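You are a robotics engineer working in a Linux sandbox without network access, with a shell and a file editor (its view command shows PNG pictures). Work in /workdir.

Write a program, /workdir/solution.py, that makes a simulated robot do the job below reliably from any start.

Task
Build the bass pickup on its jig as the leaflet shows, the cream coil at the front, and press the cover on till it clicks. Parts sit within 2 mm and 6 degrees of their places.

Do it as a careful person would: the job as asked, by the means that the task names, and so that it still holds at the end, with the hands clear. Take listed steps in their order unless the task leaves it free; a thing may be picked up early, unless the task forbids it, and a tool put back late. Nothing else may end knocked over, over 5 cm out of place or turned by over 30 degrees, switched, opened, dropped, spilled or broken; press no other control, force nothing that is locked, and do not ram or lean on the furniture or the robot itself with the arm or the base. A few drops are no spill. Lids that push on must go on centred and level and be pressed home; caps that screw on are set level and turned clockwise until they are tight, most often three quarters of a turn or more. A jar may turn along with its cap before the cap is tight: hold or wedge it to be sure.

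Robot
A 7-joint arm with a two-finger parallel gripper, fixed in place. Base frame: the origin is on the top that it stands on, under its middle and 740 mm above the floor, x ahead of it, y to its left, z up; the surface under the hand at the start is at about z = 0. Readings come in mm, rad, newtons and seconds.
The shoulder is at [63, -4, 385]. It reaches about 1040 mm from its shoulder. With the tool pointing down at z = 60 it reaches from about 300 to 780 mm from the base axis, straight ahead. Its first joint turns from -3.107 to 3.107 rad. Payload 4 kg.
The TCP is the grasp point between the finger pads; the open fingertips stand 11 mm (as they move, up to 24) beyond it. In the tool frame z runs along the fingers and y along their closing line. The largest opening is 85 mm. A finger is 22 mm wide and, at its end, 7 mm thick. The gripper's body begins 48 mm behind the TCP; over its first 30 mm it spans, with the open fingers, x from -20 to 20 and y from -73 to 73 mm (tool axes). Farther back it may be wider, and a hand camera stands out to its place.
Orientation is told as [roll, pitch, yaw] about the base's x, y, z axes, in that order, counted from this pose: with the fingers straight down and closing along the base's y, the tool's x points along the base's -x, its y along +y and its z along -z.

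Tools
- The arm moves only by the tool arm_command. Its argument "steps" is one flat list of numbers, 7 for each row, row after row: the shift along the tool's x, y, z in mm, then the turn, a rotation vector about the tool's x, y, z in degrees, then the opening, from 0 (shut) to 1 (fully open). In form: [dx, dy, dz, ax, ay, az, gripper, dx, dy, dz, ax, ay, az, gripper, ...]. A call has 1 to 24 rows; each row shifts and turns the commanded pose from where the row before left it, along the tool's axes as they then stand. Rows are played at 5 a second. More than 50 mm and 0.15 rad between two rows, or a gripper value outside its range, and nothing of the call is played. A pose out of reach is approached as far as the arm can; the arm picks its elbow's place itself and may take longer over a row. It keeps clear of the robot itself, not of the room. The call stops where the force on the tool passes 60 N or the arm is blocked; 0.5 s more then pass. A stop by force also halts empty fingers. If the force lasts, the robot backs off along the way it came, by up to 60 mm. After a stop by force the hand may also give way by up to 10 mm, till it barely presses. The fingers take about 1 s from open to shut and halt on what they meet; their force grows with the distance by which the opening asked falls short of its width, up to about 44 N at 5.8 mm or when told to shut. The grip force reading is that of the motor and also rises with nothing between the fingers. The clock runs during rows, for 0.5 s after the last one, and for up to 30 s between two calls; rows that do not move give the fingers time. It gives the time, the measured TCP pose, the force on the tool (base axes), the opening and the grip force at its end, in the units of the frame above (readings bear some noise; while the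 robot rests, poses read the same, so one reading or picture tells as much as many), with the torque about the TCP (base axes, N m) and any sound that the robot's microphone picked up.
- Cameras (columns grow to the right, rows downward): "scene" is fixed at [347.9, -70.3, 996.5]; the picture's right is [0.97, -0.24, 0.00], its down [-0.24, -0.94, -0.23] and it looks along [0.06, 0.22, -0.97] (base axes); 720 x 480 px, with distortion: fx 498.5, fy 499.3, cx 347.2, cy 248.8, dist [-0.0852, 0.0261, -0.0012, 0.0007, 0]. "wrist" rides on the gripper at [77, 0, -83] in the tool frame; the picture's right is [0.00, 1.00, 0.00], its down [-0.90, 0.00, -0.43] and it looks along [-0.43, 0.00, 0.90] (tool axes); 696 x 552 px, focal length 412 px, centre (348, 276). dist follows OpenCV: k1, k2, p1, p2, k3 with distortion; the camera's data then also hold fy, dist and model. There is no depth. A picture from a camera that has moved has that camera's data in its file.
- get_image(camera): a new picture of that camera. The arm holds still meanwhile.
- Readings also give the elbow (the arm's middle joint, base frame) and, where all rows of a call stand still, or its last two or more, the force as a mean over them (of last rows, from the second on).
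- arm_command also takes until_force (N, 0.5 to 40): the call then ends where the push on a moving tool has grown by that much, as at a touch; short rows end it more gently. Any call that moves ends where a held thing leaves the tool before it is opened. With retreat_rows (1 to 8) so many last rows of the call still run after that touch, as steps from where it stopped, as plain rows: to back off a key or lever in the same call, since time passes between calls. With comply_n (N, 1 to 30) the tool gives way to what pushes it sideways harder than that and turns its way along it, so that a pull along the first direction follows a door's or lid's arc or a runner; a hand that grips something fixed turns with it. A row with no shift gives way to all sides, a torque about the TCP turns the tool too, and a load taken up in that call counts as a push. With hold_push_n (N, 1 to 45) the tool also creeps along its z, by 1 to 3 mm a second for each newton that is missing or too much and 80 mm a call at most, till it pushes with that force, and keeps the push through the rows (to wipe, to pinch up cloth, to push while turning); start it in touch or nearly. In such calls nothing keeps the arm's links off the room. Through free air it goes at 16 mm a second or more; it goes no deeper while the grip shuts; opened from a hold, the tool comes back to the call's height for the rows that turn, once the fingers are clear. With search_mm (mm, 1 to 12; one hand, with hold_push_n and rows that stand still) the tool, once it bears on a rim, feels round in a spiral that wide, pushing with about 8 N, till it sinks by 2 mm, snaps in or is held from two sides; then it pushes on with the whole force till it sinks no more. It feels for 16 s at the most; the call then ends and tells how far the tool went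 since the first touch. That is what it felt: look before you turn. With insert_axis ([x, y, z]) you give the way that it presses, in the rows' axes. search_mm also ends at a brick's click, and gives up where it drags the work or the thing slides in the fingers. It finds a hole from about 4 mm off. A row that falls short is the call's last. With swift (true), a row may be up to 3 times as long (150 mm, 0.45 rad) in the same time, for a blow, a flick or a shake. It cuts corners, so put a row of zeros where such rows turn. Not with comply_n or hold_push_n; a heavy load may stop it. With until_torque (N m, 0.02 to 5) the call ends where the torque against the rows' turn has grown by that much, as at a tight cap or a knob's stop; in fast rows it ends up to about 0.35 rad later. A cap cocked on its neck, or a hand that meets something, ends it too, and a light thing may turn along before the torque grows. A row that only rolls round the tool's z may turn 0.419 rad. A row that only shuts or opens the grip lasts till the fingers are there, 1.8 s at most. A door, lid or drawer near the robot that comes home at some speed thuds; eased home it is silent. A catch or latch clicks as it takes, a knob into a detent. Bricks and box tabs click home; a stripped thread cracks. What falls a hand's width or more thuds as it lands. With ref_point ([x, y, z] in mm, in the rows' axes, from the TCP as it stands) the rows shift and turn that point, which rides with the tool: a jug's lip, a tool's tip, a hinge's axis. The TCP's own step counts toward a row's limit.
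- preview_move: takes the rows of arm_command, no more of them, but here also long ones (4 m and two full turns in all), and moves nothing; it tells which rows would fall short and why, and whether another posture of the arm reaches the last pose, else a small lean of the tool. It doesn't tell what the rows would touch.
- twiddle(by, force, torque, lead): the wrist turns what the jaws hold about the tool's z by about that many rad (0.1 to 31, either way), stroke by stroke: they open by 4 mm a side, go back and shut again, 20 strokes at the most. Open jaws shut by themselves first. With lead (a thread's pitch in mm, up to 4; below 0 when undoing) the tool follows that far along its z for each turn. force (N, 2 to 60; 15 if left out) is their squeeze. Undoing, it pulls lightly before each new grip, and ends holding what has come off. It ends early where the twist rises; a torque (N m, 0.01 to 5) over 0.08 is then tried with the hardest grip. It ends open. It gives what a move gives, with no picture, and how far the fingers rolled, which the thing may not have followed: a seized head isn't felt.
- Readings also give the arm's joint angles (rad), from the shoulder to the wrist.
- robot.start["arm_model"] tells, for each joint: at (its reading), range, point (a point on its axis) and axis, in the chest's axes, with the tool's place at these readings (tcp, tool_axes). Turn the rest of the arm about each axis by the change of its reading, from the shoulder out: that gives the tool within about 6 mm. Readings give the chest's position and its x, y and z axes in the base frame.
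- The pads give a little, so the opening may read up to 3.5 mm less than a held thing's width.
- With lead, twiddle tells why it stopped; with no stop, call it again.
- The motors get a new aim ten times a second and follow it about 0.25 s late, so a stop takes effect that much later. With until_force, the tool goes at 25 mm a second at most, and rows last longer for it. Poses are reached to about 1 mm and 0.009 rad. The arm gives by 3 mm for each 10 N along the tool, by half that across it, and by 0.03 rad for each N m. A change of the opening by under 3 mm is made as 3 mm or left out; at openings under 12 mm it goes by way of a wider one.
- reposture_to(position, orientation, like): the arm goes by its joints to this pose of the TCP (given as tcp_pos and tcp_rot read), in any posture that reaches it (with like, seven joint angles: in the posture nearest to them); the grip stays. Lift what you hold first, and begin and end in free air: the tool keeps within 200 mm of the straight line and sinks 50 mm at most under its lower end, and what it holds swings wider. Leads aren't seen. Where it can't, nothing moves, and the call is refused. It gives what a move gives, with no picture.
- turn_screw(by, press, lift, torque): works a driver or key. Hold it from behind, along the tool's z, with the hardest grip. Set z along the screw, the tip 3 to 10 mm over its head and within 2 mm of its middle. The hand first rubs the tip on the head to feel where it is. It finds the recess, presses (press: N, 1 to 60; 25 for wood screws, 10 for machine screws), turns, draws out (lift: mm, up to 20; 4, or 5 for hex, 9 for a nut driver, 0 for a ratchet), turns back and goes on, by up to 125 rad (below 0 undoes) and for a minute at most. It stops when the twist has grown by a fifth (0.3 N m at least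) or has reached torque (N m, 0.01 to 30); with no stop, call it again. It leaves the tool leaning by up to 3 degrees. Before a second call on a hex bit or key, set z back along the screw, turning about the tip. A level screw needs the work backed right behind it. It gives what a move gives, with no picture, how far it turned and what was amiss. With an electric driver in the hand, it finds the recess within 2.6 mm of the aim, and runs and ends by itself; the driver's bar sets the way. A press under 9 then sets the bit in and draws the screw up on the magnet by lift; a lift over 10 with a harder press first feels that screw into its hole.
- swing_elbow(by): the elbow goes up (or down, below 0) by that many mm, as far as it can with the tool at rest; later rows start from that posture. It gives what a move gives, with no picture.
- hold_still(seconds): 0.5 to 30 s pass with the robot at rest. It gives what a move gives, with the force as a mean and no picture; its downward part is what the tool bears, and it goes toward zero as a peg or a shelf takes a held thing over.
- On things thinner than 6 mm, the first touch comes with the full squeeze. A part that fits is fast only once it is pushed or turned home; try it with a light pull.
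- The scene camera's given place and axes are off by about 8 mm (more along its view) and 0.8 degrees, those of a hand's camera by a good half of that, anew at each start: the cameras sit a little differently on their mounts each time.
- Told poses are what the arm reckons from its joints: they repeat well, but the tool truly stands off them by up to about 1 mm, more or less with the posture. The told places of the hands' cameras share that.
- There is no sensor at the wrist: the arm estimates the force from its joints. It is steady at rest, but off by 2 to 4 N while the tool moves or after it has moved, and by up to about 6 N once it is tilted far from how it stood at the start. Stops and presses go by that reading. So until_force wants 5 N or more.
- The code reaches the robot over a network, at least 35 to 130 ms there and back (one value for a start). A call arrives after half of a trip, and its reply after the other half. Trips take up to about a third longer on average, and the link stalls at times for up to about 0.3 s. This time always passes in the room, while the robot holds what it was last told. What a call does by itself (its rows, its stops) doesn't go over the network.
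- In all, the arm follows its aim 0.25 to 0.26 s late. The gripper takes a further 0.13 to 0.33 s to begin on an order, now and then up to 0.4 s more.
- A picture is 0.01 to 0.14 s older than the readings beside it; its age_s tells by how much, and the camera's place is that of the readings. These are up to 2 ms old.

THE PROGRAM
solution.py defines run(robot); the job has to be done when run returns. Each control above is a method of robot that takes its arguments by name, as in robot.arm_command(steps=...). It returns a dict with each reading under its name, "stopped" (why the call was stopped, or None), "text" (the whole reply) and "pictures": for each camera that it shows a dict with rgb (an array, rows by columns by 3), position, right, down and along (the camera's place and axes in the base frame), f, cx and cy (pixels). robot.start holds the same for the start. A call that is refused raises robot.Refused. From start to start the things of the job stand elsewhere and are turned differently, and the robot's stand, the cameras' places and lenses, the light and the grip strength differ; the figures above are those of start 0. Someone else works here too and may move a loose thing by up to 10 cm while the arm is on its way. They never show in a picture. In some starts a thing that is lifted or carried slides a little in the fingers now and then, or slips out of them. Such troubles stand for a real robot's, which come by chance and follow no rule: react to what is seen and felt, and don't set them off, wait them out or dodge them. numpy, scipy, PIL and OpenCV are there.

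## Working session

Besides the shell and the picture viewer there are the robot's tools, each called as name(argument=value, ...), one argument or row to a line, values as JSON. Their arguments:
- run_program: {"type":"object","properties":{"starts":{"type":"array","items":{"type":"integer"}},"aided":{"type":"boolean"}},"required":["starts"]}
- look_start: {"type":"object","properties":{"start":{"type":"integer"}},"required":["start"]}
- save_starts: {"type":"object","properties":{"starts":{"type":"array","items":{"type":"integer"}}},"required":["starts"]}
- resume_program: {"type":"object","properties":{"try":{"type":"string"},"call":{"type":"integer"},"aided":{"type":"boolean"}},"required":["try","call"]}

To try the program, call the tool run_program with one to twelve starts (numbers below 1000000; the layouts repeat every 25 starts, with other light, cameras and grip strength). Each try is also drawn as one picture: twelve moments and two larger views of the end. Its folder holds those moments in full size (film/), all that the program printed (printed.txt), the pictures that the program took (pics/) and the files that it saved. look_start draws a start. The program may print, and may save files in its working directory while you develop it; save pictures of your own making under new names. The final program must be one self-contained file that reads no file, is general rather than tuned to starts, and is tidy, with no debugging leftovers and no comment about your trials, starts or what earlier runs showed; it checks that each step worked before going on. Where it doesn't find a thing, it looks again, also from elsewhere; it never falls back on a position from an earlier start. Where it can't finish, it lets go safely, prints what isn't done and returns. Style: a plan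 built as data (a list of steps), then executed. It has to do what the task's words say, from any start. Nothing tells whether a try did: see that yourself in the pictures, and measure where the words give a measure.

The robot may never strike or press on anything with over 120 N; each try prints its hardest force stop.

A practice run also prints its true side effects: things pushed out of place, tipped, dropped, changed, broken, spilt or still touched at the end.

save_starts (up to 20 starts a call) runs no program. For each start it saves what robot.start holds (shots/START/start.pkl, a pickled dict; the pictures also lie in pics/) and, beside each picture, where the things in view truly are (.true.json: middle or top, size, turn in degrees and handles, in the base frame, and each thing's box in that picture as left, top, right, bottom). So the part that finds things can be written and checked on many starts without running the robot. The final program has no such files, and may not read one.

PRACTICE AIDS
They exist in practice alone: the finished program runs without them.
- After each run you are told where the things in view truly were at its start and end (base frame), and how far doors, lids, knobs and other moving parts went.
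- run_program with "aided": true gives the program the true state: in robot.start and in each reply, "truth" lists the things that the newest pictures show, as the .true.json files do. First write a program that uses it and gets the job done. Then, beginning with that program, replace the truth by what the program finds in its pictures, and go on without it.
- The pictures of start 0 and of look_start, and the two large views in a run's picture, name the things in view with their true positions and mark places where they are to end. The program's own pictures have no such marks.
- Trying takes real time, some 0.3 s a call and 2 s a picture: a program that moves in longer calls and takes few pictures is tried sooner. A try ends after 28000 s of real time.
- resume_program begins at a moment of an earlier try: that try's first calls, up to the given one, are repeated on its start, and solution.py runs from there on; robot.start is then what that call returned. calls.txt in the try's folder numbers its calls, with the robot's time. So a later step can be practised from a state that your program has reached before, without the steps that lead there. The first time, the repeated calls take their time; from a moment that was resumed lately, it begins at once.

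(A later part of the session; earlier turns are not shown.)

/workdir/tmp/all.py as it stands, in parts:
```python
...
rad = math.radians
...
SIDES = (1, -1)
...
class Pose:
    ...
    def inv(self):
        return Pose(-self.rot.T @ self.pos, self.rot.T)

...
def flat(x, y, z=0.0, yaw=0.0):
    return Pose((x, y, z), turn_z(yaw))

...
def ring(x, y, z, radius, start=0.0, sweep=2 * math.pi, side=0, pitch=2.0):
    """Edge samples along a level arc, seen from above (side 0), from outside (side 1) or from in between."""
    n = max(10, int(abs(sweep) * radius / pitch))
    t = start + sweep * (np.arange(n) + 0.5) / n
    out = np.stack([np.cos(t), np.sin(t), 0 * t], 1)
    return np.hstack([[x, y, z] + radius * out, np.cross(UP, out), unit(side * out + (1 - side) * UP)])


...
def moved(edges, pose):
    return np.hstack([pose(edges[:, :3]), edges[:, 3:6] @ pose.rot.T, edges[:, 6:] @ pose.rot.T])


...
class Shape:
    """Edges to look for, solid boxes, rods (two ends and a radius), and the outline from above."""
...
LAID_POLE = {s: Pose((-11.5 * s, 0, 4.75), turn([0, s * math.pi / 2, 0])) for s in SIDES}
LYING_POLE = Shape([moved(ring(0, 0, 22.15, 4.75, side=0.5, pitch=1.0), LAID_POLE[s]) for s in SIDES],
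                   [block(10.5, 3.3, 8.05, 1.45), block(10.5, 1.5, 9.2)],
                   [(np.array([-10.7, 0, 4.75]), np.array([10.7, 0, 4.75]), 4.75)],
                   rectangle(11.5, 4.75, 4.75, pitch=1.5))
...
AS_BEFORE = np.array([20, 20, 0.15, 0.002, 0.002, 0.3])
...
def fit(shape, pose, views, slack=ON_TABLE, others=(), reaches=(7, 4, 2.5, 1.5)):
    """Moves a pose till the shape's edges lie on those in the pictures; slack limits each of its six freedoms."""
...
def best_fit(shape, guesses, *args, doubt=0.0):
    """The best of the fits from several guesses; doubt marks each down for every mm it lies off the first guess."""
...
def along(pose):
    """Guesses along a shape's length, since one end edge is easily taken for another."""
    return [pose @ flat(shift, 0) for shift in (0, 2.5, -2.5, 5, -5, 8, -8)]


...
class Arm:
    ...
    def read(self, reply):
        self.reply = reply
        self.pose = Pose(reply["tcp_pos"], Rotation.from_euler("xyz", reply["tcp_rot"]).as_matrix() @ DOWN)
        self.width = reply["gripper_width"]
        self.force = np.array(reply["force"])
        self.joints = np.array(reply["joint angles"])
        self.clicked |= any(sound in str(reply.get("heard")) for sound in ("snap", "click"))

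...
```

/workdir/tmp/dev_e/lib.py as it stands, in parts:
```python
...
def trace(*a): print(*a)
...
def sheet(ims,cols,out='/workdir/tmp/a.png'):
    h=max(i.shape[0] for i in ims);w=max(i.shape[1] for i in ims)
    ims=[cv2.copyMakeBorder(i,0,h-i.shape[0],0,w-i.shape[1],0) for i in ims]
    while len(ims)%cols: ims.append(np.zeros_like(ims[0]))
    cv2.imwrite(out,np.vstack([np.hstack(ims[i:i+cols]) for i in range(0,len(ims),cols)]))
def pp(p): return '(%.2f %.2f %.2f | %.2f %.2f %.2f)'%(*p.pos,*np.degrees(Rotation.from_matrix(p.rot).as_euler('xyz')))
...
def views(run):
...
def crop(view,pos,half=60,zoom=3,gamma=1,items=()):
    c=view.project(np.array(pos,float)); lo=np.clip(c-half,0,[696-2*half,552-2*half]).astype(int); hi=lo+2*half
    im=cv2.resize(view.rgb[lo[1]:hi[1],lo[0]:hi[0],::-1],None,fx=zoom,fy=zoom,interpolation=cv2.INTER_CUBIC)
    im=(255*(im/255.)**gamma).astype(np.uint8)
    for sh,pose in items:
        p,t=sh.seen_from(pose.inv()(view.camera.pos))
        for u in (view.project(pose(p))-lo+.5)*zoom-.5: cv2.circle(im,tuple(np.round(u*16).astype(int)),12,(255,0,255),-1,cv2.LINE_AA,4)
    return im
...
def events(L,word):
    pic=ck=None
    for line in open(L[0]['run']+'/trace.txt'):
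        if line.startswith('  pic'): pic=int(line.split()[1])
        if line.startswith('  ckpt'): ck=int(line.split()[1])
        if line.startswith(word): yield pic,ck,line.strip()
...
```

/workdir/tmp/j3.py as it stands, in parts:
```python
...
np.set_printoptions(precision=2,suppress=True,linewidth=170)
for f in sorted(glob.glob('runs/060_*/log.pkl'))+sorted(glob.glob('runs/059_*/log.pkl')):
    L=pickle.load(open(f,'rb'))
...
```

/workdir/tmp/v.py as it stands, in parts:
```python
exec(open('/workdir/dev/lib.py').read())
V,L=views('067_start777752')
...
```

View /workdir/tmp/a.png

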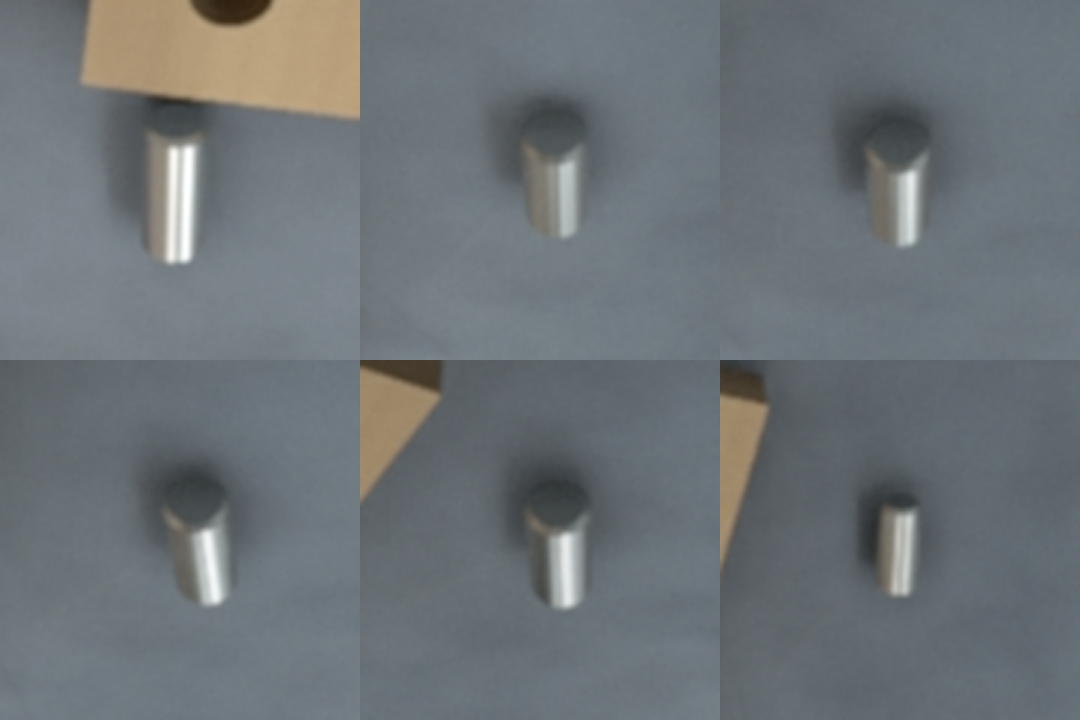

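```bash
cd /workdir; sed -n 100,135p dev/find.py; sed -n 46,52p dev/shapes.py; cat > tmp/st2.py <<'E'
import glob,re,collections,numpy as np
D=collections.defaultdict(list)
for f in sorted(glob.glob('runs/0[456]*/trace.txt')):
    if int(f[5:8])<45: continue
    L=[l.rstrip() for l in open(f)]
    for k,l in enumerate(L):
        if l.startswith('DONE') and 'cover' not in l:
            seg=[]
            for m in L[k-1:k-9:-1]:
                if m.startswith('  seated'): seg.append(m)
                elif not m.startswith(('  pic','  base')): break
            if seg:
                v=[float(x) for x in re.findall(r'-?\d+\.\d*',seg[0])]
                D[l.split()[1],len(seg)].append((v[-1]*np.sign(v[2]),v[6]))
for k,v in sorted(D.items()):
    v=np.array(v); print(k,len(v),np.round(np.percentile(v[:,0],[0,1,5,50,95,99,100]),2),'score',np.percentile(v[:,1],[0,5,50]))
E
python tmp/st2.py; cat > tmp/v2.py <<'E'
exec(open('/workdir/dev/lib.py').read())
import re
for run in sorted(glob.glob('runs/06[067]_*/log.pkl')+glob.glob('runs/059_*/log.pkl')):
    T=open(run[:-7]+'trace.txt').read().split('\n')
    if not any(l.startswith('again lying') for l in T): continue
    V,L=views(run.split('/')[1])
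    for k,l in enumerate(T):
        if l.startswith('  pic'): pic=int(l.split()[1])
        if l.startswith('again lying'):
            view=V[pic]
            # the pose believed: under the tool's axis
            tool=view.tool@flat(0,0,55)
            nxt=next(m for m in T[k:] if m.startswith(('SETBACK','aside','  ckpt')))
            print(run[5:20],pic,re.sub(r'np.float64|np.|0.00 ','',l[22:])[:120],'->',nxt[:30])
E
python tmp/v2.py | tail -40
```

```text
    sizes = np.bincount(patches.ravel())[1:] * chart.cell ** 2
    for label in np.flatnonzero((sizes > 2000) & (sizes < 12000)):
        points = chart.ground[patches == label + 1, :2]
        x, y = np.linalg.eigh(np.cov(points.T))[1][:, 1]
        middle = flat(*points.mean(0), 0, math.atan2(y, x))
        views = nearest_views(chart.views, middle)
        tilts = [(0, 0), (0, 14), (0, -14), (22, 0), (-22, 0)] + [(16 * t, 12 * s) for s, t in QUARTERS]
        guesses = [middle @ Pose((0, 0, 12 if any(tilt) else 4), turn(np.radians([*tilt, 0]))) for tilt in tilts]
        if views:
            pose = best_fit(PLATE, guesses, views, ANYHOW, others, (14, 10, 7, 5, 4, 2.5, 1.5))[0]
            shifted = [pose @ flat(dx, dy) for dx, dy in ((0, 0), (7, 0), (-7, 0), (15, 0), (-15, 0), (0, 4), (0, -4))]
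            yield Thing(kind, *best_fit(PLATE, shifted, views, ANYHOW, others))


def refine(shape, guess, views, slack, others, least):
    """Fits a shape from a level guess; where that fits poorly, it may lie tilted, with one end on something."""
    if shape is LEANING_SPACER:
        ways = [guess @ flat(0, y, 0, yaw) for y in (0, 2, -2) for yaw in (0, math.pi)]
        guess, slack = best_fit(shape, ways, views, slack + ROLLING, others, (4, 2.5))[0], slack + ROLLING
    if shape is LYING_POLE:
        slack = np.minimum(slack, ON_TABLE / 2)
    pose, score = fit(shape, guess, views, slack, others, (4, 2.5, 1.5))
    if score > 0.7 * least and shape in (BAR, SPACER, FLAT_SPACER, LEANING_SPACER):
        pose, score = best_fit(shape, along(pose), views, slack, others, (2.5, 1.5))
    if 0.5 * least < score < 0.7 and len(views) > 1 and shape in (BAR, SPACER, FLAT_SPACER, COIL, COVER):
        ways = [guess @ Pose(rot=turn([0, pitch, 0])) for pitch in (0.14, -0.14)]
        tilted, better = best_fit(shape, ways, views, PROPPED, others)
        if better - 0.15 > score:
            return tilted, better - 0.15
    return flat(*pose.pos, pose.yaw), score


def seek_level(kind, chart, others, plausible, heights, slack=LEVEL_REST):
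    if kind.shape is POLE:
        guesses = [guess for z in heights for guess in chart.search(POLE, (z,), 1, 40, 6.0)]
    else:
             [block(4.3, 1.8, 22.1), block(1.8, 4.3, 22.1), block(3.3, 3.3, 22.1), block(2.7, 2.7, 22.9)],
             [rod(0, 0, 4.75, 0.8, 22.2)])
LAID_POLE = {s: Pose((-11.5 * s, 0, 4.75), turn([0, s * math.pi / 2, 0])) for s in SIDES}
LYING_POLE = Shape([moved(ring(0, 0, 22.15, 4.75, side=0.5, pitch=1.0), LAID_POLE[s]) for s in SIDES],
                   [block(10.5, 3.3, 8.05, 1.45), block(10.5, 1.5, 9.2)],
                   [(np.array([-10.7, 0, 4.75]), np.array([10.7, 0, 4.75]), 4.75)],
                   rectangle(11.5, 4.75, 4.75, pitch=1.5))
('base', 1) 92 [0.24 0.34 0.4  0.65 0.83 0.99 1.03] score [0.61  0.62  0.755]
('black', 1) 91 [-0.45 -0.34 -0.26  0.29  0.61  0.83  1.06] score [0.28  0.675 0.8  ]
('black', 2) 1 [0.51 0.51 0.51 0.51 0.51 0.51 0.51] score [0.75 0.75 0.75]
('ceramic', 1) 91 [-1.   -0.92 -0.84 -0.58 -0.08  0.19  0.31] score [0.76 0.83 0.88]
('cream', 1) 91 [-0.38 -0.34 -0.27  0.22  0.52  0.64  0.69] score [0.68 0.72 0.87]
('pole', 1) 712 [-1.35 -0.42 -0.3   0.04  0.51  0.81  1.34] score [0.37 0.5  0.63]
('pole', 2) 1 [0.52 0.52 0.52 0.52 0.52 0.52 0.52] score [0.59 0.59 0.59]
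('spacer', 1) 185 [-0.86 -0.78 -0.62 -0.23  0.39  0.7   0.93] score [0.65  0.722 0.87 ]
('spacer', 2) 1 [-2.17 -2.17 -2.17 -2.17 -2.17 -2.17 -2.17] score [0.87 0.87 0.87]
059_start258/lo 66  [((0.53), '(547.96 -358.42 0.23 | 51.41)', True_)] -> aside (516.43 -388.29 0.20 | 0
059_start263/lo 33  [((0.56), '(482.01 -415.55 8.94 | 105.08)', True_), ((0.54), '(494.58 -413.68 8.94 | 105.69)', True_)] -> aside (416.80 -375.09 -1.20 | 
059_start263/lo 62  [((0.37), '(417.67 -375.92 -1.20 | 98.16)', True_)] -> SETBACK the lying pole piece i
059_start263/lo 67  [((0.41), '(419.18 -374.85 -0.16 | 114.00)', True_), ((0.39), '(424.01 -386.22 -0.16 | 79.63)', True_)] -> aside (430.92 -389.24 -1.20 | 
060_start266/lo 65  [((0.47), '(495.90 -458.18 11.97 | 148.14)', True_)] -> aside (458.66 -332.97 0.40 | 0
060_start266/lo 94  [((0.54), '(450.37 -332.16 0.39 | 172.47)', True_), ((0.33), '(465.27 -324.66 0.40 | 173.01)', True_)] -> aside (486.94 -332.97 0.40 | 0
060_start269/lo 32  [((0.71), '(583.09 -480.90 9.07 | 78.62)', True_)] -> aside (529.90 -403.25 -0.11 | 
060_start273/lo 61  [((0.39), '(603.21 -159.43 8.98 | 140.38)', True_)] -> SETBACK the lying pole piece i
060_start273/lo 122  [((0.57), '(471.95 -357.47 0.10 | 135.19)', True_)] -> aside (458.68 -332.15 -0.70 | 
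060_start273/lo 124  [((0.52), '(454.96 -332.29 -0.70 | 172.02)', True_)] -> aside (472.82 -318.01 -0.70 | 
060_start274/lo 49  [] -> SETBACK the lying pole piece i
060_start274/lo 54  [] -> aside (516.60 -389.02 0.10 | 0
066_start288/lo 74  [((0.53), '(674.58 -226.51 | 27.17)', True_)] -> aside (643.43 -176.75 -0.00 | 
066_start288/lo 76  [((0.46), '(643.20 -178.55 -| 99.33)', True_), ((0.34), '(645.49 -169.29 -| 128.93)', True_)] -> aside (487.70 -303.83 -0.00 | 
066_start295/lo 75  [((0.69), '(493.02 -297.30 0.09 | 35.04)', True_)] -> aside (389.87 -319.92 -0.00 | 
066_start295/lo 77  [((0.44), '(388.91 -331.61 | 72.50)', True_), ((0.41), '(392.01 -315.76 -| 84.03)', True_)] -> SETBACK the fingers missed the
066_start295/lo 78  [] -> SETBACK the lying pole piece i
066_start295/lo 83  [((0.46), '(397.22 -325.22 0.08 | 54.25)', True_), ((0.44), '(397.24 -322.82 0.08 | 62.11)', True_)] -> SETBACK the fingers missed the
066_start295/lo 84  [((0.49), '(402.68 -320.68 0.08 | 64.70)', True_)] -> aside (389.86 -339.92 -0.00 | 
067_start302/lo 67  [((0.45), '(159.26 -288.10 -0.10 | 101.93)', True_)] -> aside (50.08 -419.52 0.10 | 0.
067_start302/lo 69  [((0.44), '(50.36 -416.23 0.10 | 93.23)', True_)] -> aside (50.11 -439.52 0.10 | 0.
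067_start511227 61  [((0.47), '(163.97 -287.79 -0.11 | 89.79)', True_)] -> aside (49.49 -419.65 -0.61 | 0
067_start511227 63  [((0.43), '(51.11 -428.77 -0.60 | 71.02)', True_), ((0.37), '(49.88 -415.78 -0.60 | 99.15)', True_)] -> SETBACK the fingers missed the
067_start511227 64  [((0.6), '(52.76 -418.08 -0.60 | 96.09)', True_)] -> aside (49.49 -439.65 -0.61 | 0
067_start777752 61  [((0.5), '(160.50 -291.26 -0.04 | 88.97)', True_)] -> aside (50.03 -400.32 0.10 | 0.
067_start777752 63  [((0.49), '(53.09 -408.24 0.10 | 71.09)', True_), ((0.43), '(52.29 -394.24 0.10 | 86.98)', True_)] -> SETBACK the fingers missed the
067_start777752 64  [] -> SETBACK the lying pole piece i
067_start777752 69  [((0.46), '(57.02 -406.20 0.09 | 80.34)', True_), ((0.43), '(52.36 -391.67 0.10 | 99.01)', True_)] -> SETBACK the fingers missed the
067_start777752 70  [((0.24), '(65.07 -414.04 0.09 | 122.34)', True_)] -> SETBACK the lying pole piece i
067_start777752 75  [((0.44), '(61.09 -403.06 0.04 | 82.68)', True_), ((0.41), '(53.82 -389.22 0.04 | 114.57)', True_)] -> SETBACK the fingers missed the
067_start777752 76  [((0.27), '(68.76 -410.93 0.04 | 120.80)', True_)] -> SETBACK the lying pole piece i
067_start777752 93  [((0.45), '(56.44 -385.93 0.01 | 118.62)', True_), ((0.38), '(65.20 -400.11 0.01 | 93.20)', True_)] -> aside (50.04 -420.32 0.10 | 0.
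```

```bash
cd /workdir; cat > tmp/v.py <<'E'
exec(open('/workdir/dev/lib.py').read())
ims=[]
C=[('067_start777752',[(63,(50,-400.3,.1,-91.4)),(69,(52.8,-397.7,0,-81.6)),(75,(58.1,-394.6,0,-76.6)),(93,(61.5,-391.4,0,-68))]),('067_start511227',[(63,(49.5,-419.6,-.6,-91.4))]),('066_start295',[(77,(389.9,-319.9,0,-91.4))]),('067_start302',[(69,(50,-419.5,0.1,-91.4))]),('066_start288',[(76,(643.4,-176.7,0,-75))])]
for run,cs in C:
    V,L=views(run)
    for k,p in cs:
        g=flat(*p[:3],rad(p[3]))
        r=[fit(LYING_POLE,g,[V[k]],AS_BEFORE,(),re) for re in ((7,4,2.5,1.5),(4,2.5,1.5))]+[best_fit(LYING_POLE,along(g),[V[k]],AS_BEFORE,(),doubt=.04)]
        print(run,k,pp(g),[(pp(a),round(s,2)) for a,s in r])
        ims.append(crop(V[k],g((0,0,4.7)),half=40,zoom=4,gamma=.8,items=[(LYING_POLE,r[0][0])]))
sheet(ims,4)
E
python tmp/v.py | sed 's/np.float64//g; s/-\?0.00 //g'; sed -n 135,160p dev/find.py; grep -h "^aside" runs/066_start295/trace.txt runs/066_start288/trace.txt
```

```text
067_start777752 63 (5-400.30 0.10 | -91.40) [('(50.85 -402.80 0.10 | -90.79)', (0.36)), ('(49.97 -402.68 0.10 | -86.63)', (0.43)), ('(49.98 -402.66 0.10 | -86.47)', (0.46))]
067_start777752 69 (52.80 -397.70 | -81.60) [('(53.61 -400.99 | -79.49)', (0.49)), ('(53.07 -397.88 | -80.49)', (0.48)), ('(53.09 -397.92 | -80.48)', (0.48))]
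067_start777752 75 (58.10 -394.60 | -76.60) [('(58.60 -397.71 | -80.26)', (0.35)), ('(58.50 -396.09 | -78.71)', (0.32)), ('(56.61 -389.55 | -72.09)', (0.46))]
067_start777752 93 (61.50 -391.40 | -68.00) [('(61.22 -390.84 | -70.72)', (0.31)), ('(61.19 -389.87 | -66.22)', (0.41)), ('(60.99 -389.44 | -66.24)', (0.46))]
067_start511227 63 (49.50 -419.60 -0.60 | -91.40) [('(49.81 -423.29 -0.60 | -97.46)', (0.4)), ('(49.13 -422.25 -0.60 | -89.48)', (0.35)), ('(49.79 -423.31 -0.60 | -97.42)', (0.4))]
066_start295 77 (389.90 -319.90 | -91.40) [('(391.55 -321.89 | -103.98)', (0.53)), ('(389.27 -321.47 | -90.15)', (0.29)), ('(391.56 -321.92 | -103.83)', (0.53))]
067_start302 69 (5-419.50 0.10 | -91.40) [('(50.23 -422.54 0.11 | -91.69)', (0.38)), ('(49.78 -422.35 0.10 | -90.17)', (0.45)), ('(50.11 -422.51 0.11 | -91.37)', (0.43))]
066_start288 76 (643.40 -176.70 | -75.00) [('(643.79 -175.76 | -76.95)', (0.33)), ('(644.05 -178.10 | -75.31)', (0.5)), ('(644.06 -178.12 | -75.34)', (0.51))]
    else:
        guesses = chart.search(kind.shape, heights, 45, 200, 3.0 if kind.part == "spacer" else 6.0)
    for score, guess in guesses:
        if score > 0.6 * kind.least and plausible(Thing(kind, guess)):
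            pose, agreement = refine(kind.shape, guess, nearest_views(chart.views, guess), slack, others, kind.least)
            yield Thing(kind, pose, (score + agreement) / 2)


PROPS = {BAR: [(0, 13)], FLAT_SPACER: [(0, 13)], COIL: [(0, 13), (25, 0)], COVER: [(0, 13), (20, 0), (40, 0)]}


def seek_propped(kind, chart, others, plausible, heights):
    """Seeks a part that lies with one end or one side on something, its lowest corner at one of the heights."""
    for (roll, pitch), side in itertools.product(PROPS.get(kind.shape, ()), SIDES):
        tilt = Pose(rot=turn(np.radians([roll, pitch, 0]) * side))
        tilt = tilt.raised(-tilt(np.vstack(corners_of(kind.shape.boxes)))[:, 2].min())
        for score, guess in chart.search(Shape([moved(kind.shape.outline, tilt)]), heights, 45, 100, 6.0):
            if score > kind.least and plausible(Thing(kind, guess @ tilt)):
                views = nearest_views(chart.views, guess)
                pose, agreement = best_fit(kind.shape, along(guess @ tilt), views, ANYHOW, others)
                yield Thing(kind, pose, (score + agreement) / 2 - 0.1)


def find_things(chart, hue, known, wanted, perches, distrust):
    """The things that a chart's pictures show besides the known ones, at places that are wanted.

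aside (389.87 -319.92 -0.00 | 0.00 0.00 75.88)
aside (389.86 -339.92 -0.00 | 0.00 0.00 -135.86)
aside (643.43 -176.75 -0.00 | 0.00 0.00 -76.85)
aside (487.70 -303.83 -0.00 | 0.00 0.00 -125.39)
```

View /workdir/tmp/a.png

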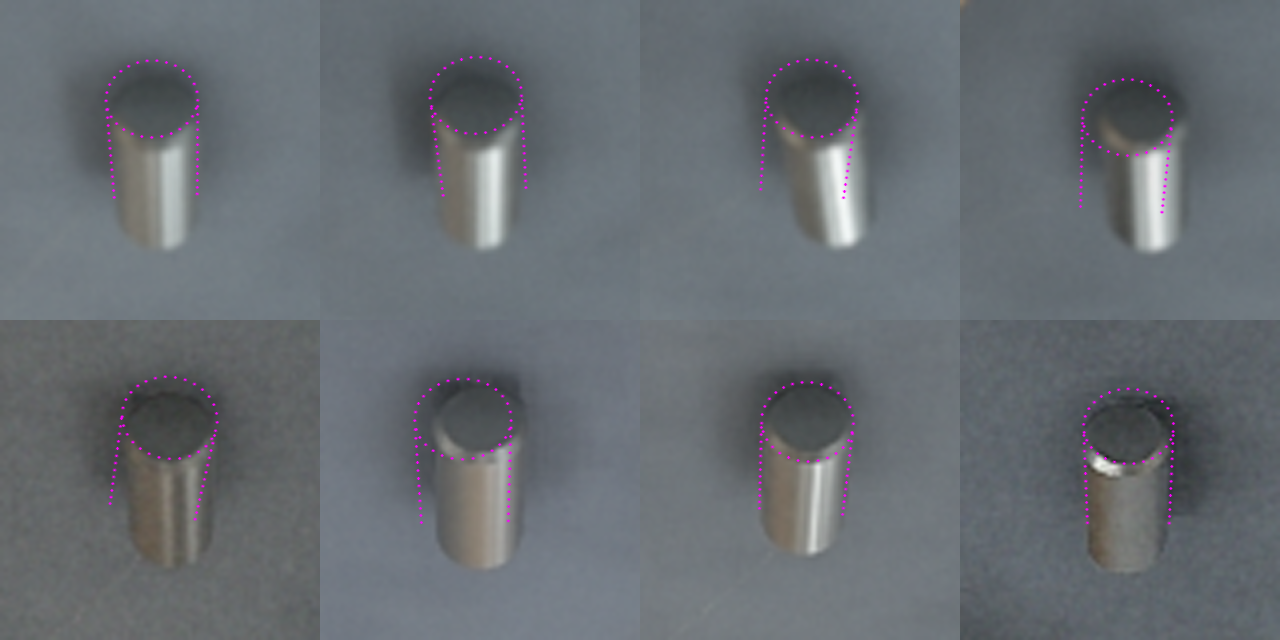

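```bash
cd /workdir; cat > tmp/v.py <<'E'
exec(open('/workdir/dev/lib.py').read())
ims=[]
def model(side): return Shape([moved(ring(0, 0, 22.15, 4.75, side=side, pitch=1.0), LAID_POLE[s]) for s in SIDES],LYING_POLE.boxes,LYING_POLE.rods,LYING_POLE.outline)
C=[('067_start777752',[(63,(50,-400.3,.1,-91.4)),(69,(52.8,-397.7,0,-81.6)),(75,(58.1,-394.6,0,-76.6)),(93,(61.5,-391.4,0,-68)),(61,(161.5,-290.5,0,89))]),('067_start511227',[(63,(49.5,-419.6,-.6,-91.4)),(61,(162,-290.5,0,89))]),('066_start295',[(77,(389.9,-319.9,0,75.9)),(75,(493,-297.3,0,35))]),('067_start302',[(69,(50,-419.5,0.1,-91.4)),(67,(162,-290.5,0,89))]),('066_start288',[(76,(643.4,-176.7,0,-76.8))])]
for run,cs in C:
    V,L=views(run)
    for k,p in cs:
        g=flat(*p[:3],rad(p[3]))
        r=[best_fit(model(s),along(g),[V[k]],AS_BEFORE,(),doubt=.04) for s in (0.5,0.8,1.0)]
        print(run,k,[(pp(g.inv()@a),round(s,2)) for a,s in r])
        ims.append(crop(V[k],g((0,0,4.7)),half=45,zoom=3,gamma=.8,items=[(model(1.0),r[2][0])]))
sheet(ims,4)
E
python tmp/v.py | sed 's/np.float64//g; s/ -\?0.00 / /g; s/ -\?0.00 / /g'
```

```text
067_start777752 63 [('(2.36 0.03 | 4.93)', (0.46)), ('(0.00 -0.17 | 4.23)', (0.43)), ('(-0.04 0.50 | -1.70)', (0.42))]
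067_start777752 69 [('(0.26 0.25 | 1.12)', (0.48)), ('(-0.01 0.27 | 1.13)', (0.51)), ('(-0.04 0.32 | 1.00)', (0.47))]
067_start777752 75 [('(-5.26 -0.28 | 4.51)', (0.46)), ('(1.30 0.06 | -2.49)', (0.34)), ('(-2.08 -0.02 | 4.44)', (0.4))]
067_start777752 93 [('(-2.01 0.26 | 1.76)', (0.46)), ('(-2.26 0.24 | 1.62)', (0.49)), ('(-2.42 0.24 | 1.80)', (0.4))]
067_start777752 61 [('(2.01 1.01 | 2.65)', (0.44)), ('(-0.80 0.98 | 1.29)', (0.43)), ('(-0.73 0.92 | 2.02)', (0.42))]
067_start511227 63 [('(3.70 0.38 | -6.02)', (0.4)), ('(2.38 0.94 | -2.66)', (0.38)), ('(-2.22 1.13 | -0.11)', (0.37))]
067_start511227 61 [('(-1.86 1.39 | 3.02)', (0.44)), ('(-0.28 1.06 | -3.74)', (0.42)), ('(-0.28 1.25 | -4.83)', (0.48))]
066_start295 77 [('(0.34 -0.20 | -0.45)', (0.5)), ('(-0.59 -0.25 | -0.05)', (0.56)), ('(-0.59 -0.29 | -0.32)', (0.57))]
066_start295 75 [('(0.05 | 0.13)', (0.53)), ('(0.05 0.01 | 0.08)', (0.53)), ('(0.04 0.01 | 0.15)', (0.52))]
067_start302 69 [('(3.00 0.18 0.01 | 0.03)', (0.43)), ('(2.65 0.75 | 4.85)', (0.45)), ('(2.75 0.03 | -0.48)', (0.49))]
067_start302 67 [('(-1.02 -1.73 | -5.98)', (0.45)), ('(0.91 1.23 | -3.80)', (0.47)), ('(0.90 1.23 | -3.67)', (0.5))]
066_start288 76 [('(1.54 0.31 | 1.48)', (0.51)), ('(1.63 0.40 -0.01 | 0.84)', (0.56)), ('(1.67 0.38 | 0.53)', (0.55))]
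```

View /workdir/tmp/a.png

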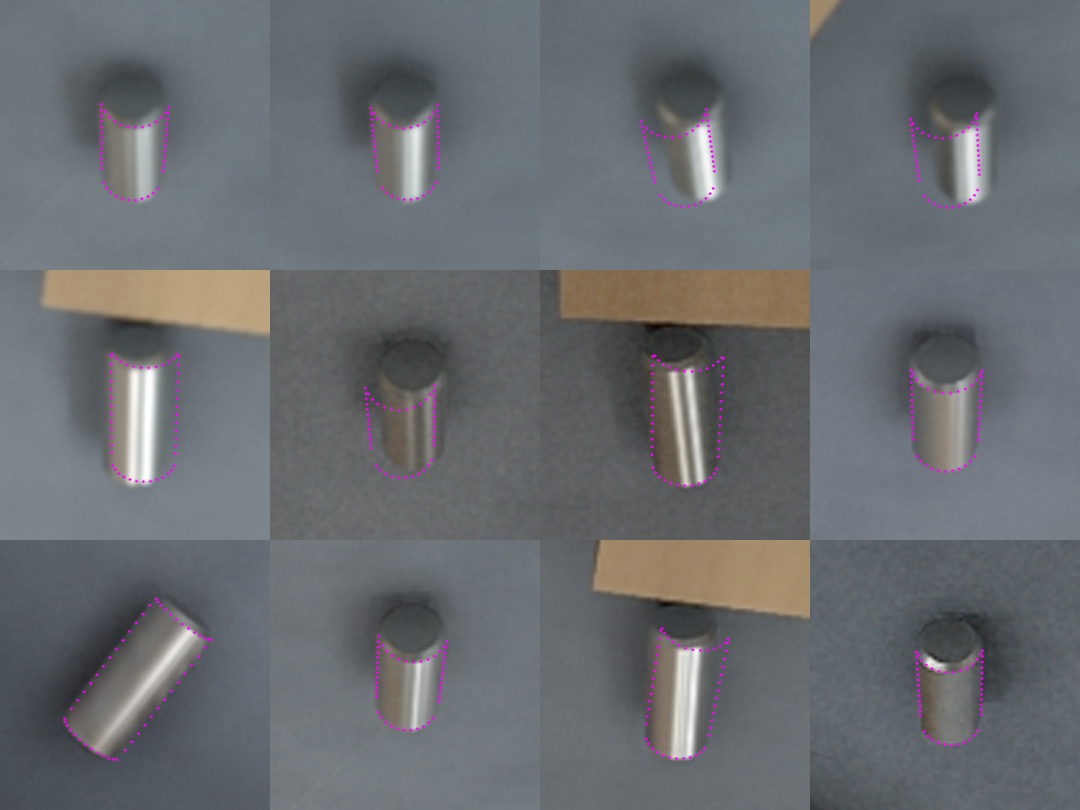

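```bash
cd /workdir && cat dev/find.py
```

```text
# ---------------------------------------------------------------- telling things apart

class Kind:
    """One way a thing may lie: its shape, its tint against the table's, how many there are, the heights at which to
    seek it and the least score that counts. A toppled thing names the part that it is."""

    def __init__(self, name, shape, tint, count=1, heights=(0,), least=0.5, part=None):
        self.name, self.shape, self.tint = name, shape, tint
        self.count, self.heights, self.least = count, heights, least
        self.part = part or name
        self.toppled = part is not None
        self.spread = SPREADS.get(tint, (0.1, 0.15, 0.5))


class Thing:
    def __init__(self, kind, pose, score=1.0):
        self.kind, self.shape, self.pose, self.score = kind, kind.shape, pose, score
        self.failed_grasps = []


WOOD, MAPLE = (0.25, 0.37, 0.25), (0.16, 0.29, 0.55)
STEEL, BRASS, COPPER = (0.06, 0.08, 0.3), (0.24, 0.68, 0.1), (0.68, 0.85, -0.1)
SPREADS = {STEEL: (0.15, 0.22, 2.0), BRASS: (0.1, 0.15, 2.0), COPPER: (0.25, 0.35, 2.0)}
ANY_REST = (0, 9, 12, 15)
KINDS = {kind.name: kind for kind in (
    Kind("base plate", PLATE, BRASS, least=0.35),
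    Kind("cover", COVER, STEEL),
    Kind("slotted block", SLOTTED_BLOCK, WOOD, least=0.4),
    Kind("pole block", POLE_BLOCK, WOOD, least=0.4),
    Kind("plate block", PLATE_BLOCK, WOOD, least=0.35),
    Kind("tray", TRAY, (0.87, 0.09, -0.2), least=0.2),
    Kind("cream coil", COIL, (0.10, 0.22, 0.5), heights=ANY_REST, least=0.35),
    Kind("black coil", COIL, (0.07, 0.05, -0.65), heights=ANY_REST, least=0.35),
    Kind("bar", BAR, (0.04, 0.02, -0.45), heights=ANY_REST, least=0.4),
    Kind("spacer", SPACER, MAPLE, count=2, heights=ANY_REST),
    Kind("pole piece", POLE, STEEL, count=8, heights=ANY_REST, least=0.38),
    Kind("lying pole piece", LYING_POLE, STEEL, count=8, heights=ANY_REST, least=0.42, part="pole piece"),
    Kind("flat spacer", FLAT_SPACER, MAPLE, count=2, heights=(0, 12, 15), least=0.52, part="spacer"),
    Kind("leaning spacer", LEANING_SPACER, MAPLE, count=2, heights=(12,), least=0.5, part="spacer"),
    Kind("cream coil on edge", COIL_ON_EDGE, COPPER, heights=ANY_REST, least=0.4, part="cream coil"),
    Kind("black coil on edge", COIL_ON_EDGE, COPPER, heights=ANY_REST, least=0.4, part="black coil"))}


def table_tint(view, hue):
    """The table's tint in this picture: the hue is the camera's own, the brightness changes with the exposure."""
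    tints = tint_of(view.image[::6, ::6][view.clear[::6, ::6] > 0])
    off = np.linalg.norm(tints[:, :2] - hue, axis=1)
    return np.r_[hue, np.median(tints[off <= max(0.035, np.quantile(off, 0.03)), 2])]


def top_points(shape):
    """Points spread over the top faces of a shape."""
    shares = np.array([(x, y, 1) for x in np.linspace(0.1, 0.9, 7) for y in (0.25, 0.5, 0.75)])
    return np.vstack([low + shares * (high - low) for low, high in shape.boxes])


def nearest_views(views, pose, count=4):
    showing = [view for view in views if view.shows(pose.pos[None])[0]]
    return sorted(showing, key=lambda view: np.linalg.norm(view.camera.pos - pose.pos))[:count]


def tint_fits(thing, views, hue, others, leeway=1.0):
    points = thing.pose(top_points(thing.shape))
    tints = [view.tints_at(points[seen][None])[0] - table_tint(view, hue)
             for view in views for seen in [in_sight(view, points, others)] if seen.any()]
    if not tints:
        return False
    return np.linalg.norm((np.median(np.vstack(tints), 0) - thing.kind.tint) / thing.kind.spread) < leeway


def overlaps(thing, other):
    level = 0.05 if (thing.shape, other.shape) == (POLE, JIG) else 0.4 if thing.kind.tint is WOOD else 0.7
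    points = other.pose.inv()(thing.pose(top_points(thing.shape) * (1, 1, level)))
    margin = np.array([1.5, 1.5, 8 if thing.kind.part == other.kind.part else -0.5])
    return inside(other.shape.boxes, points, margin).mean() > 0.2


def is_borne(thing, others):
    """Whether the table or another thing lies right under it."""
    under = thing.pose(top_points(thing.shape) * (1, 1, 0)) - 1.5 * UP
    return under[:, 2].min() < 1.5 or any(
        inside(other.shape.boxes, other.pose.inv()(under), 1.0).any() for other in others)


def lies_in_slot(thing, others):
    for other in others:
        local = other.pose.inv() @ thing.pose
        if abs(local.pos[0]) < 8 and abs(wrap(local.yaw, math.pi)) < 0.08 \
                and any(abs(local.pos[1] - y) < 4.5 for y in SLOTS.get(other.shape, ())):
            return True
    return False


def seek_plate(kind, chart, hue, others):
    """The plate may lean on something: fits it to the brass-coloured patch from a range of tilts."""
    brass = chart.blend(10.0, lambda image, _: tint_of(image)[..., 1] - hue[1] > 0.45) + np.zeros(chart.size)
    patches = ndimage.label(ndimage.gaussian_filter(brass, 2) > 0.4)[0]
    sizes = np.bincount(patches.ravel())[1:] * chart.cell ** 2
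    for label in np.flatnonzero((sizes > 2000) & (sizes < 12000)):
        points = chart.ground[patches == label + 1, :2]
        x, y = np.linalg.eigh(np.cov(points.T))[1][:, 1]
        middle = flat(*points.mean(0), 0, math.atan2(y, x))
        views = nearest_views(chart.views, middle)
        tilts = [(0, 0), (0, 14), (0, -14), (22, 0), (-22, 0)] + [(16 * t, 12 * s) for s, t in QUARTERS]
        guesses = [middle @ Pose((0, 0, 12 if any(tilt) else 4), turn(np.radians([*tilt, 0]))) for tilt in tilts]
        if views:
            pose = best_fit(PLATE, guesses, views, ANYHOW, others, (14, 10, 7, 5, 4, 2.5, 1.5))[0]
            shifted = [pose @ flat(dx, dy) for dx, dy in ((0, 0), (7, 0), (-7, 0), (15, 0), (-15, 0), (0, 4), (0, -4))]
            yield Thing(kind, *best_fit(PLATE, shifted, views, ANYHOW, others))


def refine(shape, guess, views, slack, others, least):
    """Fits a shape from a level guess; where that fits poorly, it may lie tilted, with one end on something."""
    if shape is LEANING_SPACER:
        ways = [guess @ flat(0, y, 0, yaw) for y in (0, 2, -2) for yaw in (0, math.pi)]
        guess, slack = best_fit(shape, ways, views, slack + ROLLING, others, (4, 2.5))[0], slack + ROLLING
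    if shape is LYING_POLE:
        slack = np.minimum(slack, ON_TABLE / 2)
    pose, score = fit(shape, guess, views, slack, others, (4, 2.5, 1.5))
    if score > 0.7 * least and shape in (BAR, SPACER, FLAT_SPACER, LEANING_SPACER):
        pose, score = best_fit(shape, along(pose), views, slack, others, (2.5, 1.5))
    if 0.5 * least < score < 0.7 and len(views) > 1 and shape in (BAR, SPACER, FLAT_SPACER, COIL, COVER):
        ways = [guess @ Pose(rot=turn([0, pitch, 0])) for pitch in (0.14, -0.14)]
        tilted, better = best_fit(shape, ways, views, PROPPED, others)
        if better - 0.15 > score:
            return tilted, better - 0.15
    return flat(*pose.pos, pose.yaw), score


def seek_level(kind, chart, others, plausible, heights, slack=LEVEL_REST):
    if kind.shape is POLE:
        guesses = [guess for z in heights for guess in chart.search(POLE, (z,), 1, 40, 6.0)]
    else:
        guesses = chart.search(kind.shape, heights, 45, 200, 3.0 if kind.part == "spacer" else 6.0)
    for score, guess in guesses:
        if score > 0.6 * kind.least and plausible(Thing(kind, guess)):
            pose, agreement = refine(kind.shape, guess, nearest_views(chart.views, guess), slack, others, kind.least)
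            yield Thing(kind, pose, (score + agreement) / 2)


PROPS = {BAR: [(0, 13)], FLAT_SPACER: [(0, 13)], COIL: [(0, 13), (25, 0)], COVER: [(0, 13), (20, 0), (40, 0)]}


def seek_propped(kind, chart, others, plausible, heights):
    """Seeks a part that lies with one end or one side on something, its lowest corner at one of the heights."""
    for (roll, pitch), side in itertools.product(PROPS.get(kind.shape, ()), SIDES):
        tilt = Pose(rot=turn(np.radians([roll, pitch, 0]) * side))
        tilt = tilt.raised(-tilt(np.vstack(corners_of(kind.shape.boxes)))[:, 2].min())
        for score, guess in chart.search(Shape([moved(kind.shape.outline, tilt)]), heights, 45, 100, 6.0):
            if score > kind.least and plausible(Thing(kind, guess @ tilt)):
                views = nearest_views(chart.views, guess)
                pose, agreement = best_fit(kind.shape, along(guess @ tilt), views, ANYHOW, others)
                yield Thing(kind, pose, (score + agreement) / 2 - 0.1)


def find_things(chart, hue, known, wanted, perches, distrust):
    """The things that a chart's pictures show besides the known ones, at places that are wanted.

    perches gives, for a part's name, further heights at which to seek it; distrust ranks a place down.
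    """
    things = list(known)

    def plausible(thing):
        return wanted(thing.pose.pos) and not any(overlaps(thing, other) for other in things) \
            and (thing.shape is not LEANING_SPACER or lies_in_slot(thing, things)) \
            and (thing.shape is PLATE or tint_fits(thing, nearest_views(chart.views, thing.pose), hue, things))

    def missing(kind):
        return sum(thing.kind.part == kind.part for thing in things) < kind.count

    def merit(thing):
        return thing.score - thing.kind.least - 0.25 * (thing.shape is not PLATE and not is_borne(thing, things))

    for part in dict.fromkeys(kind.part for kind in KINDS.values()):
        kinds, more = [kind for kind in KINDS.values() if kind.part == part and missing(kind)], perches.get(part, ())
        seen = [thing for kind in kinds for thing in (
            seek_plate(kind, chart, hue, things) if kind.shape is PLATE
            else seek_level(kind, chart, things, plausible, kind.heights + more))]
        if not any(merit(thing) > 0.15 and plausible(thing) for thing in seen):
            seen += [thing for kind in kinds for thing in seek_propped(kind, chart, things, plausible, (0, 12) + more)]
        for thing in sorted(seen, key=lambda thing: distrust(thing.pose.pos) - merit(thing)):
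            if missing(thing.kind) and merit(thing) > 0 and plausible(thing):
                things.append(thing)
    return things[len(known):]


IN_HAND = np.array([[2.0, 0.25, 1.2], [0.004, 0.05, 0.004]])
BY_POSTS = np.array([[2.0, 0.25, 1.2], [0.004, 0.05, 0.02]])


def find_in_hand(thing, view, width):
    """Where a picture shows the held thing, in the tool's frame, and how well; the pads leave it three freedoms."""
    fingers = Thing(Kind("fingers", Shape([np.zeros((0, 9))], finger_boxes(width - 1.2)), None), view.tool)
    slack = np.sqrt(np.square(BY_POSTS if thing.shape is PLATE else IN_HAND) @ np.square(thing.pose.rot)).ravel()
    guesses = [view.tool @ thing.pose.shifted((guess.pos - thing.pose.pos) * (1, 0, 1) + (0, 0, slide))
               for slide in (0, 3, 6, 9, -3) for guess in along(thing.pose)]
    pose, score = best_fit(thing.shape, guesses, [view.unmasked()], slack, [fingers], doubt=0.018)
    return view.tool.inv() @ pose, score


def find_again(thing, view, hue, others):
    """The thing as a close picture shows it at or near the place where it was, or None."""
    def plausible(seen):
        return np.linalg.norm(seen.pose.pos - thing.pose.pos) < 12 and tint_fits(seen, [view], hue, others)

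    askew = thing.shape is PLATE or thing.pose.tilt > 0.03
    seen = []
    if askew or thing.shape in (FLAT_SPACER, LEANING_SPACER):
        nearby = best_fit(thing.shape, along(thing.pose), [view], AS_BEFORE, others, doubt=0.01 if askew else 0.04)
        seen.append(Thing(thing.kind, *nearby))
    if not askew:
        chart = Chart([view], flat(*thing.pose.pos[:2]), 66, 66, 0.8)
        seen += seek_level(thing.kind, chart, others, plausible, (thing.pose.pos[2],), AS_BEFORE)
    trace('again', thing.kind.name, [(round(s.score, 2), pp(s.pose), plausible(s)) for s in sorted(seen, key=lambda s: -s.score)[:2]])  #dbg
    good = [one for one in seen if one.score > thing.kind.least and plausible(one)]
    return max(good, key=lambda one: one.score, default=None)
```

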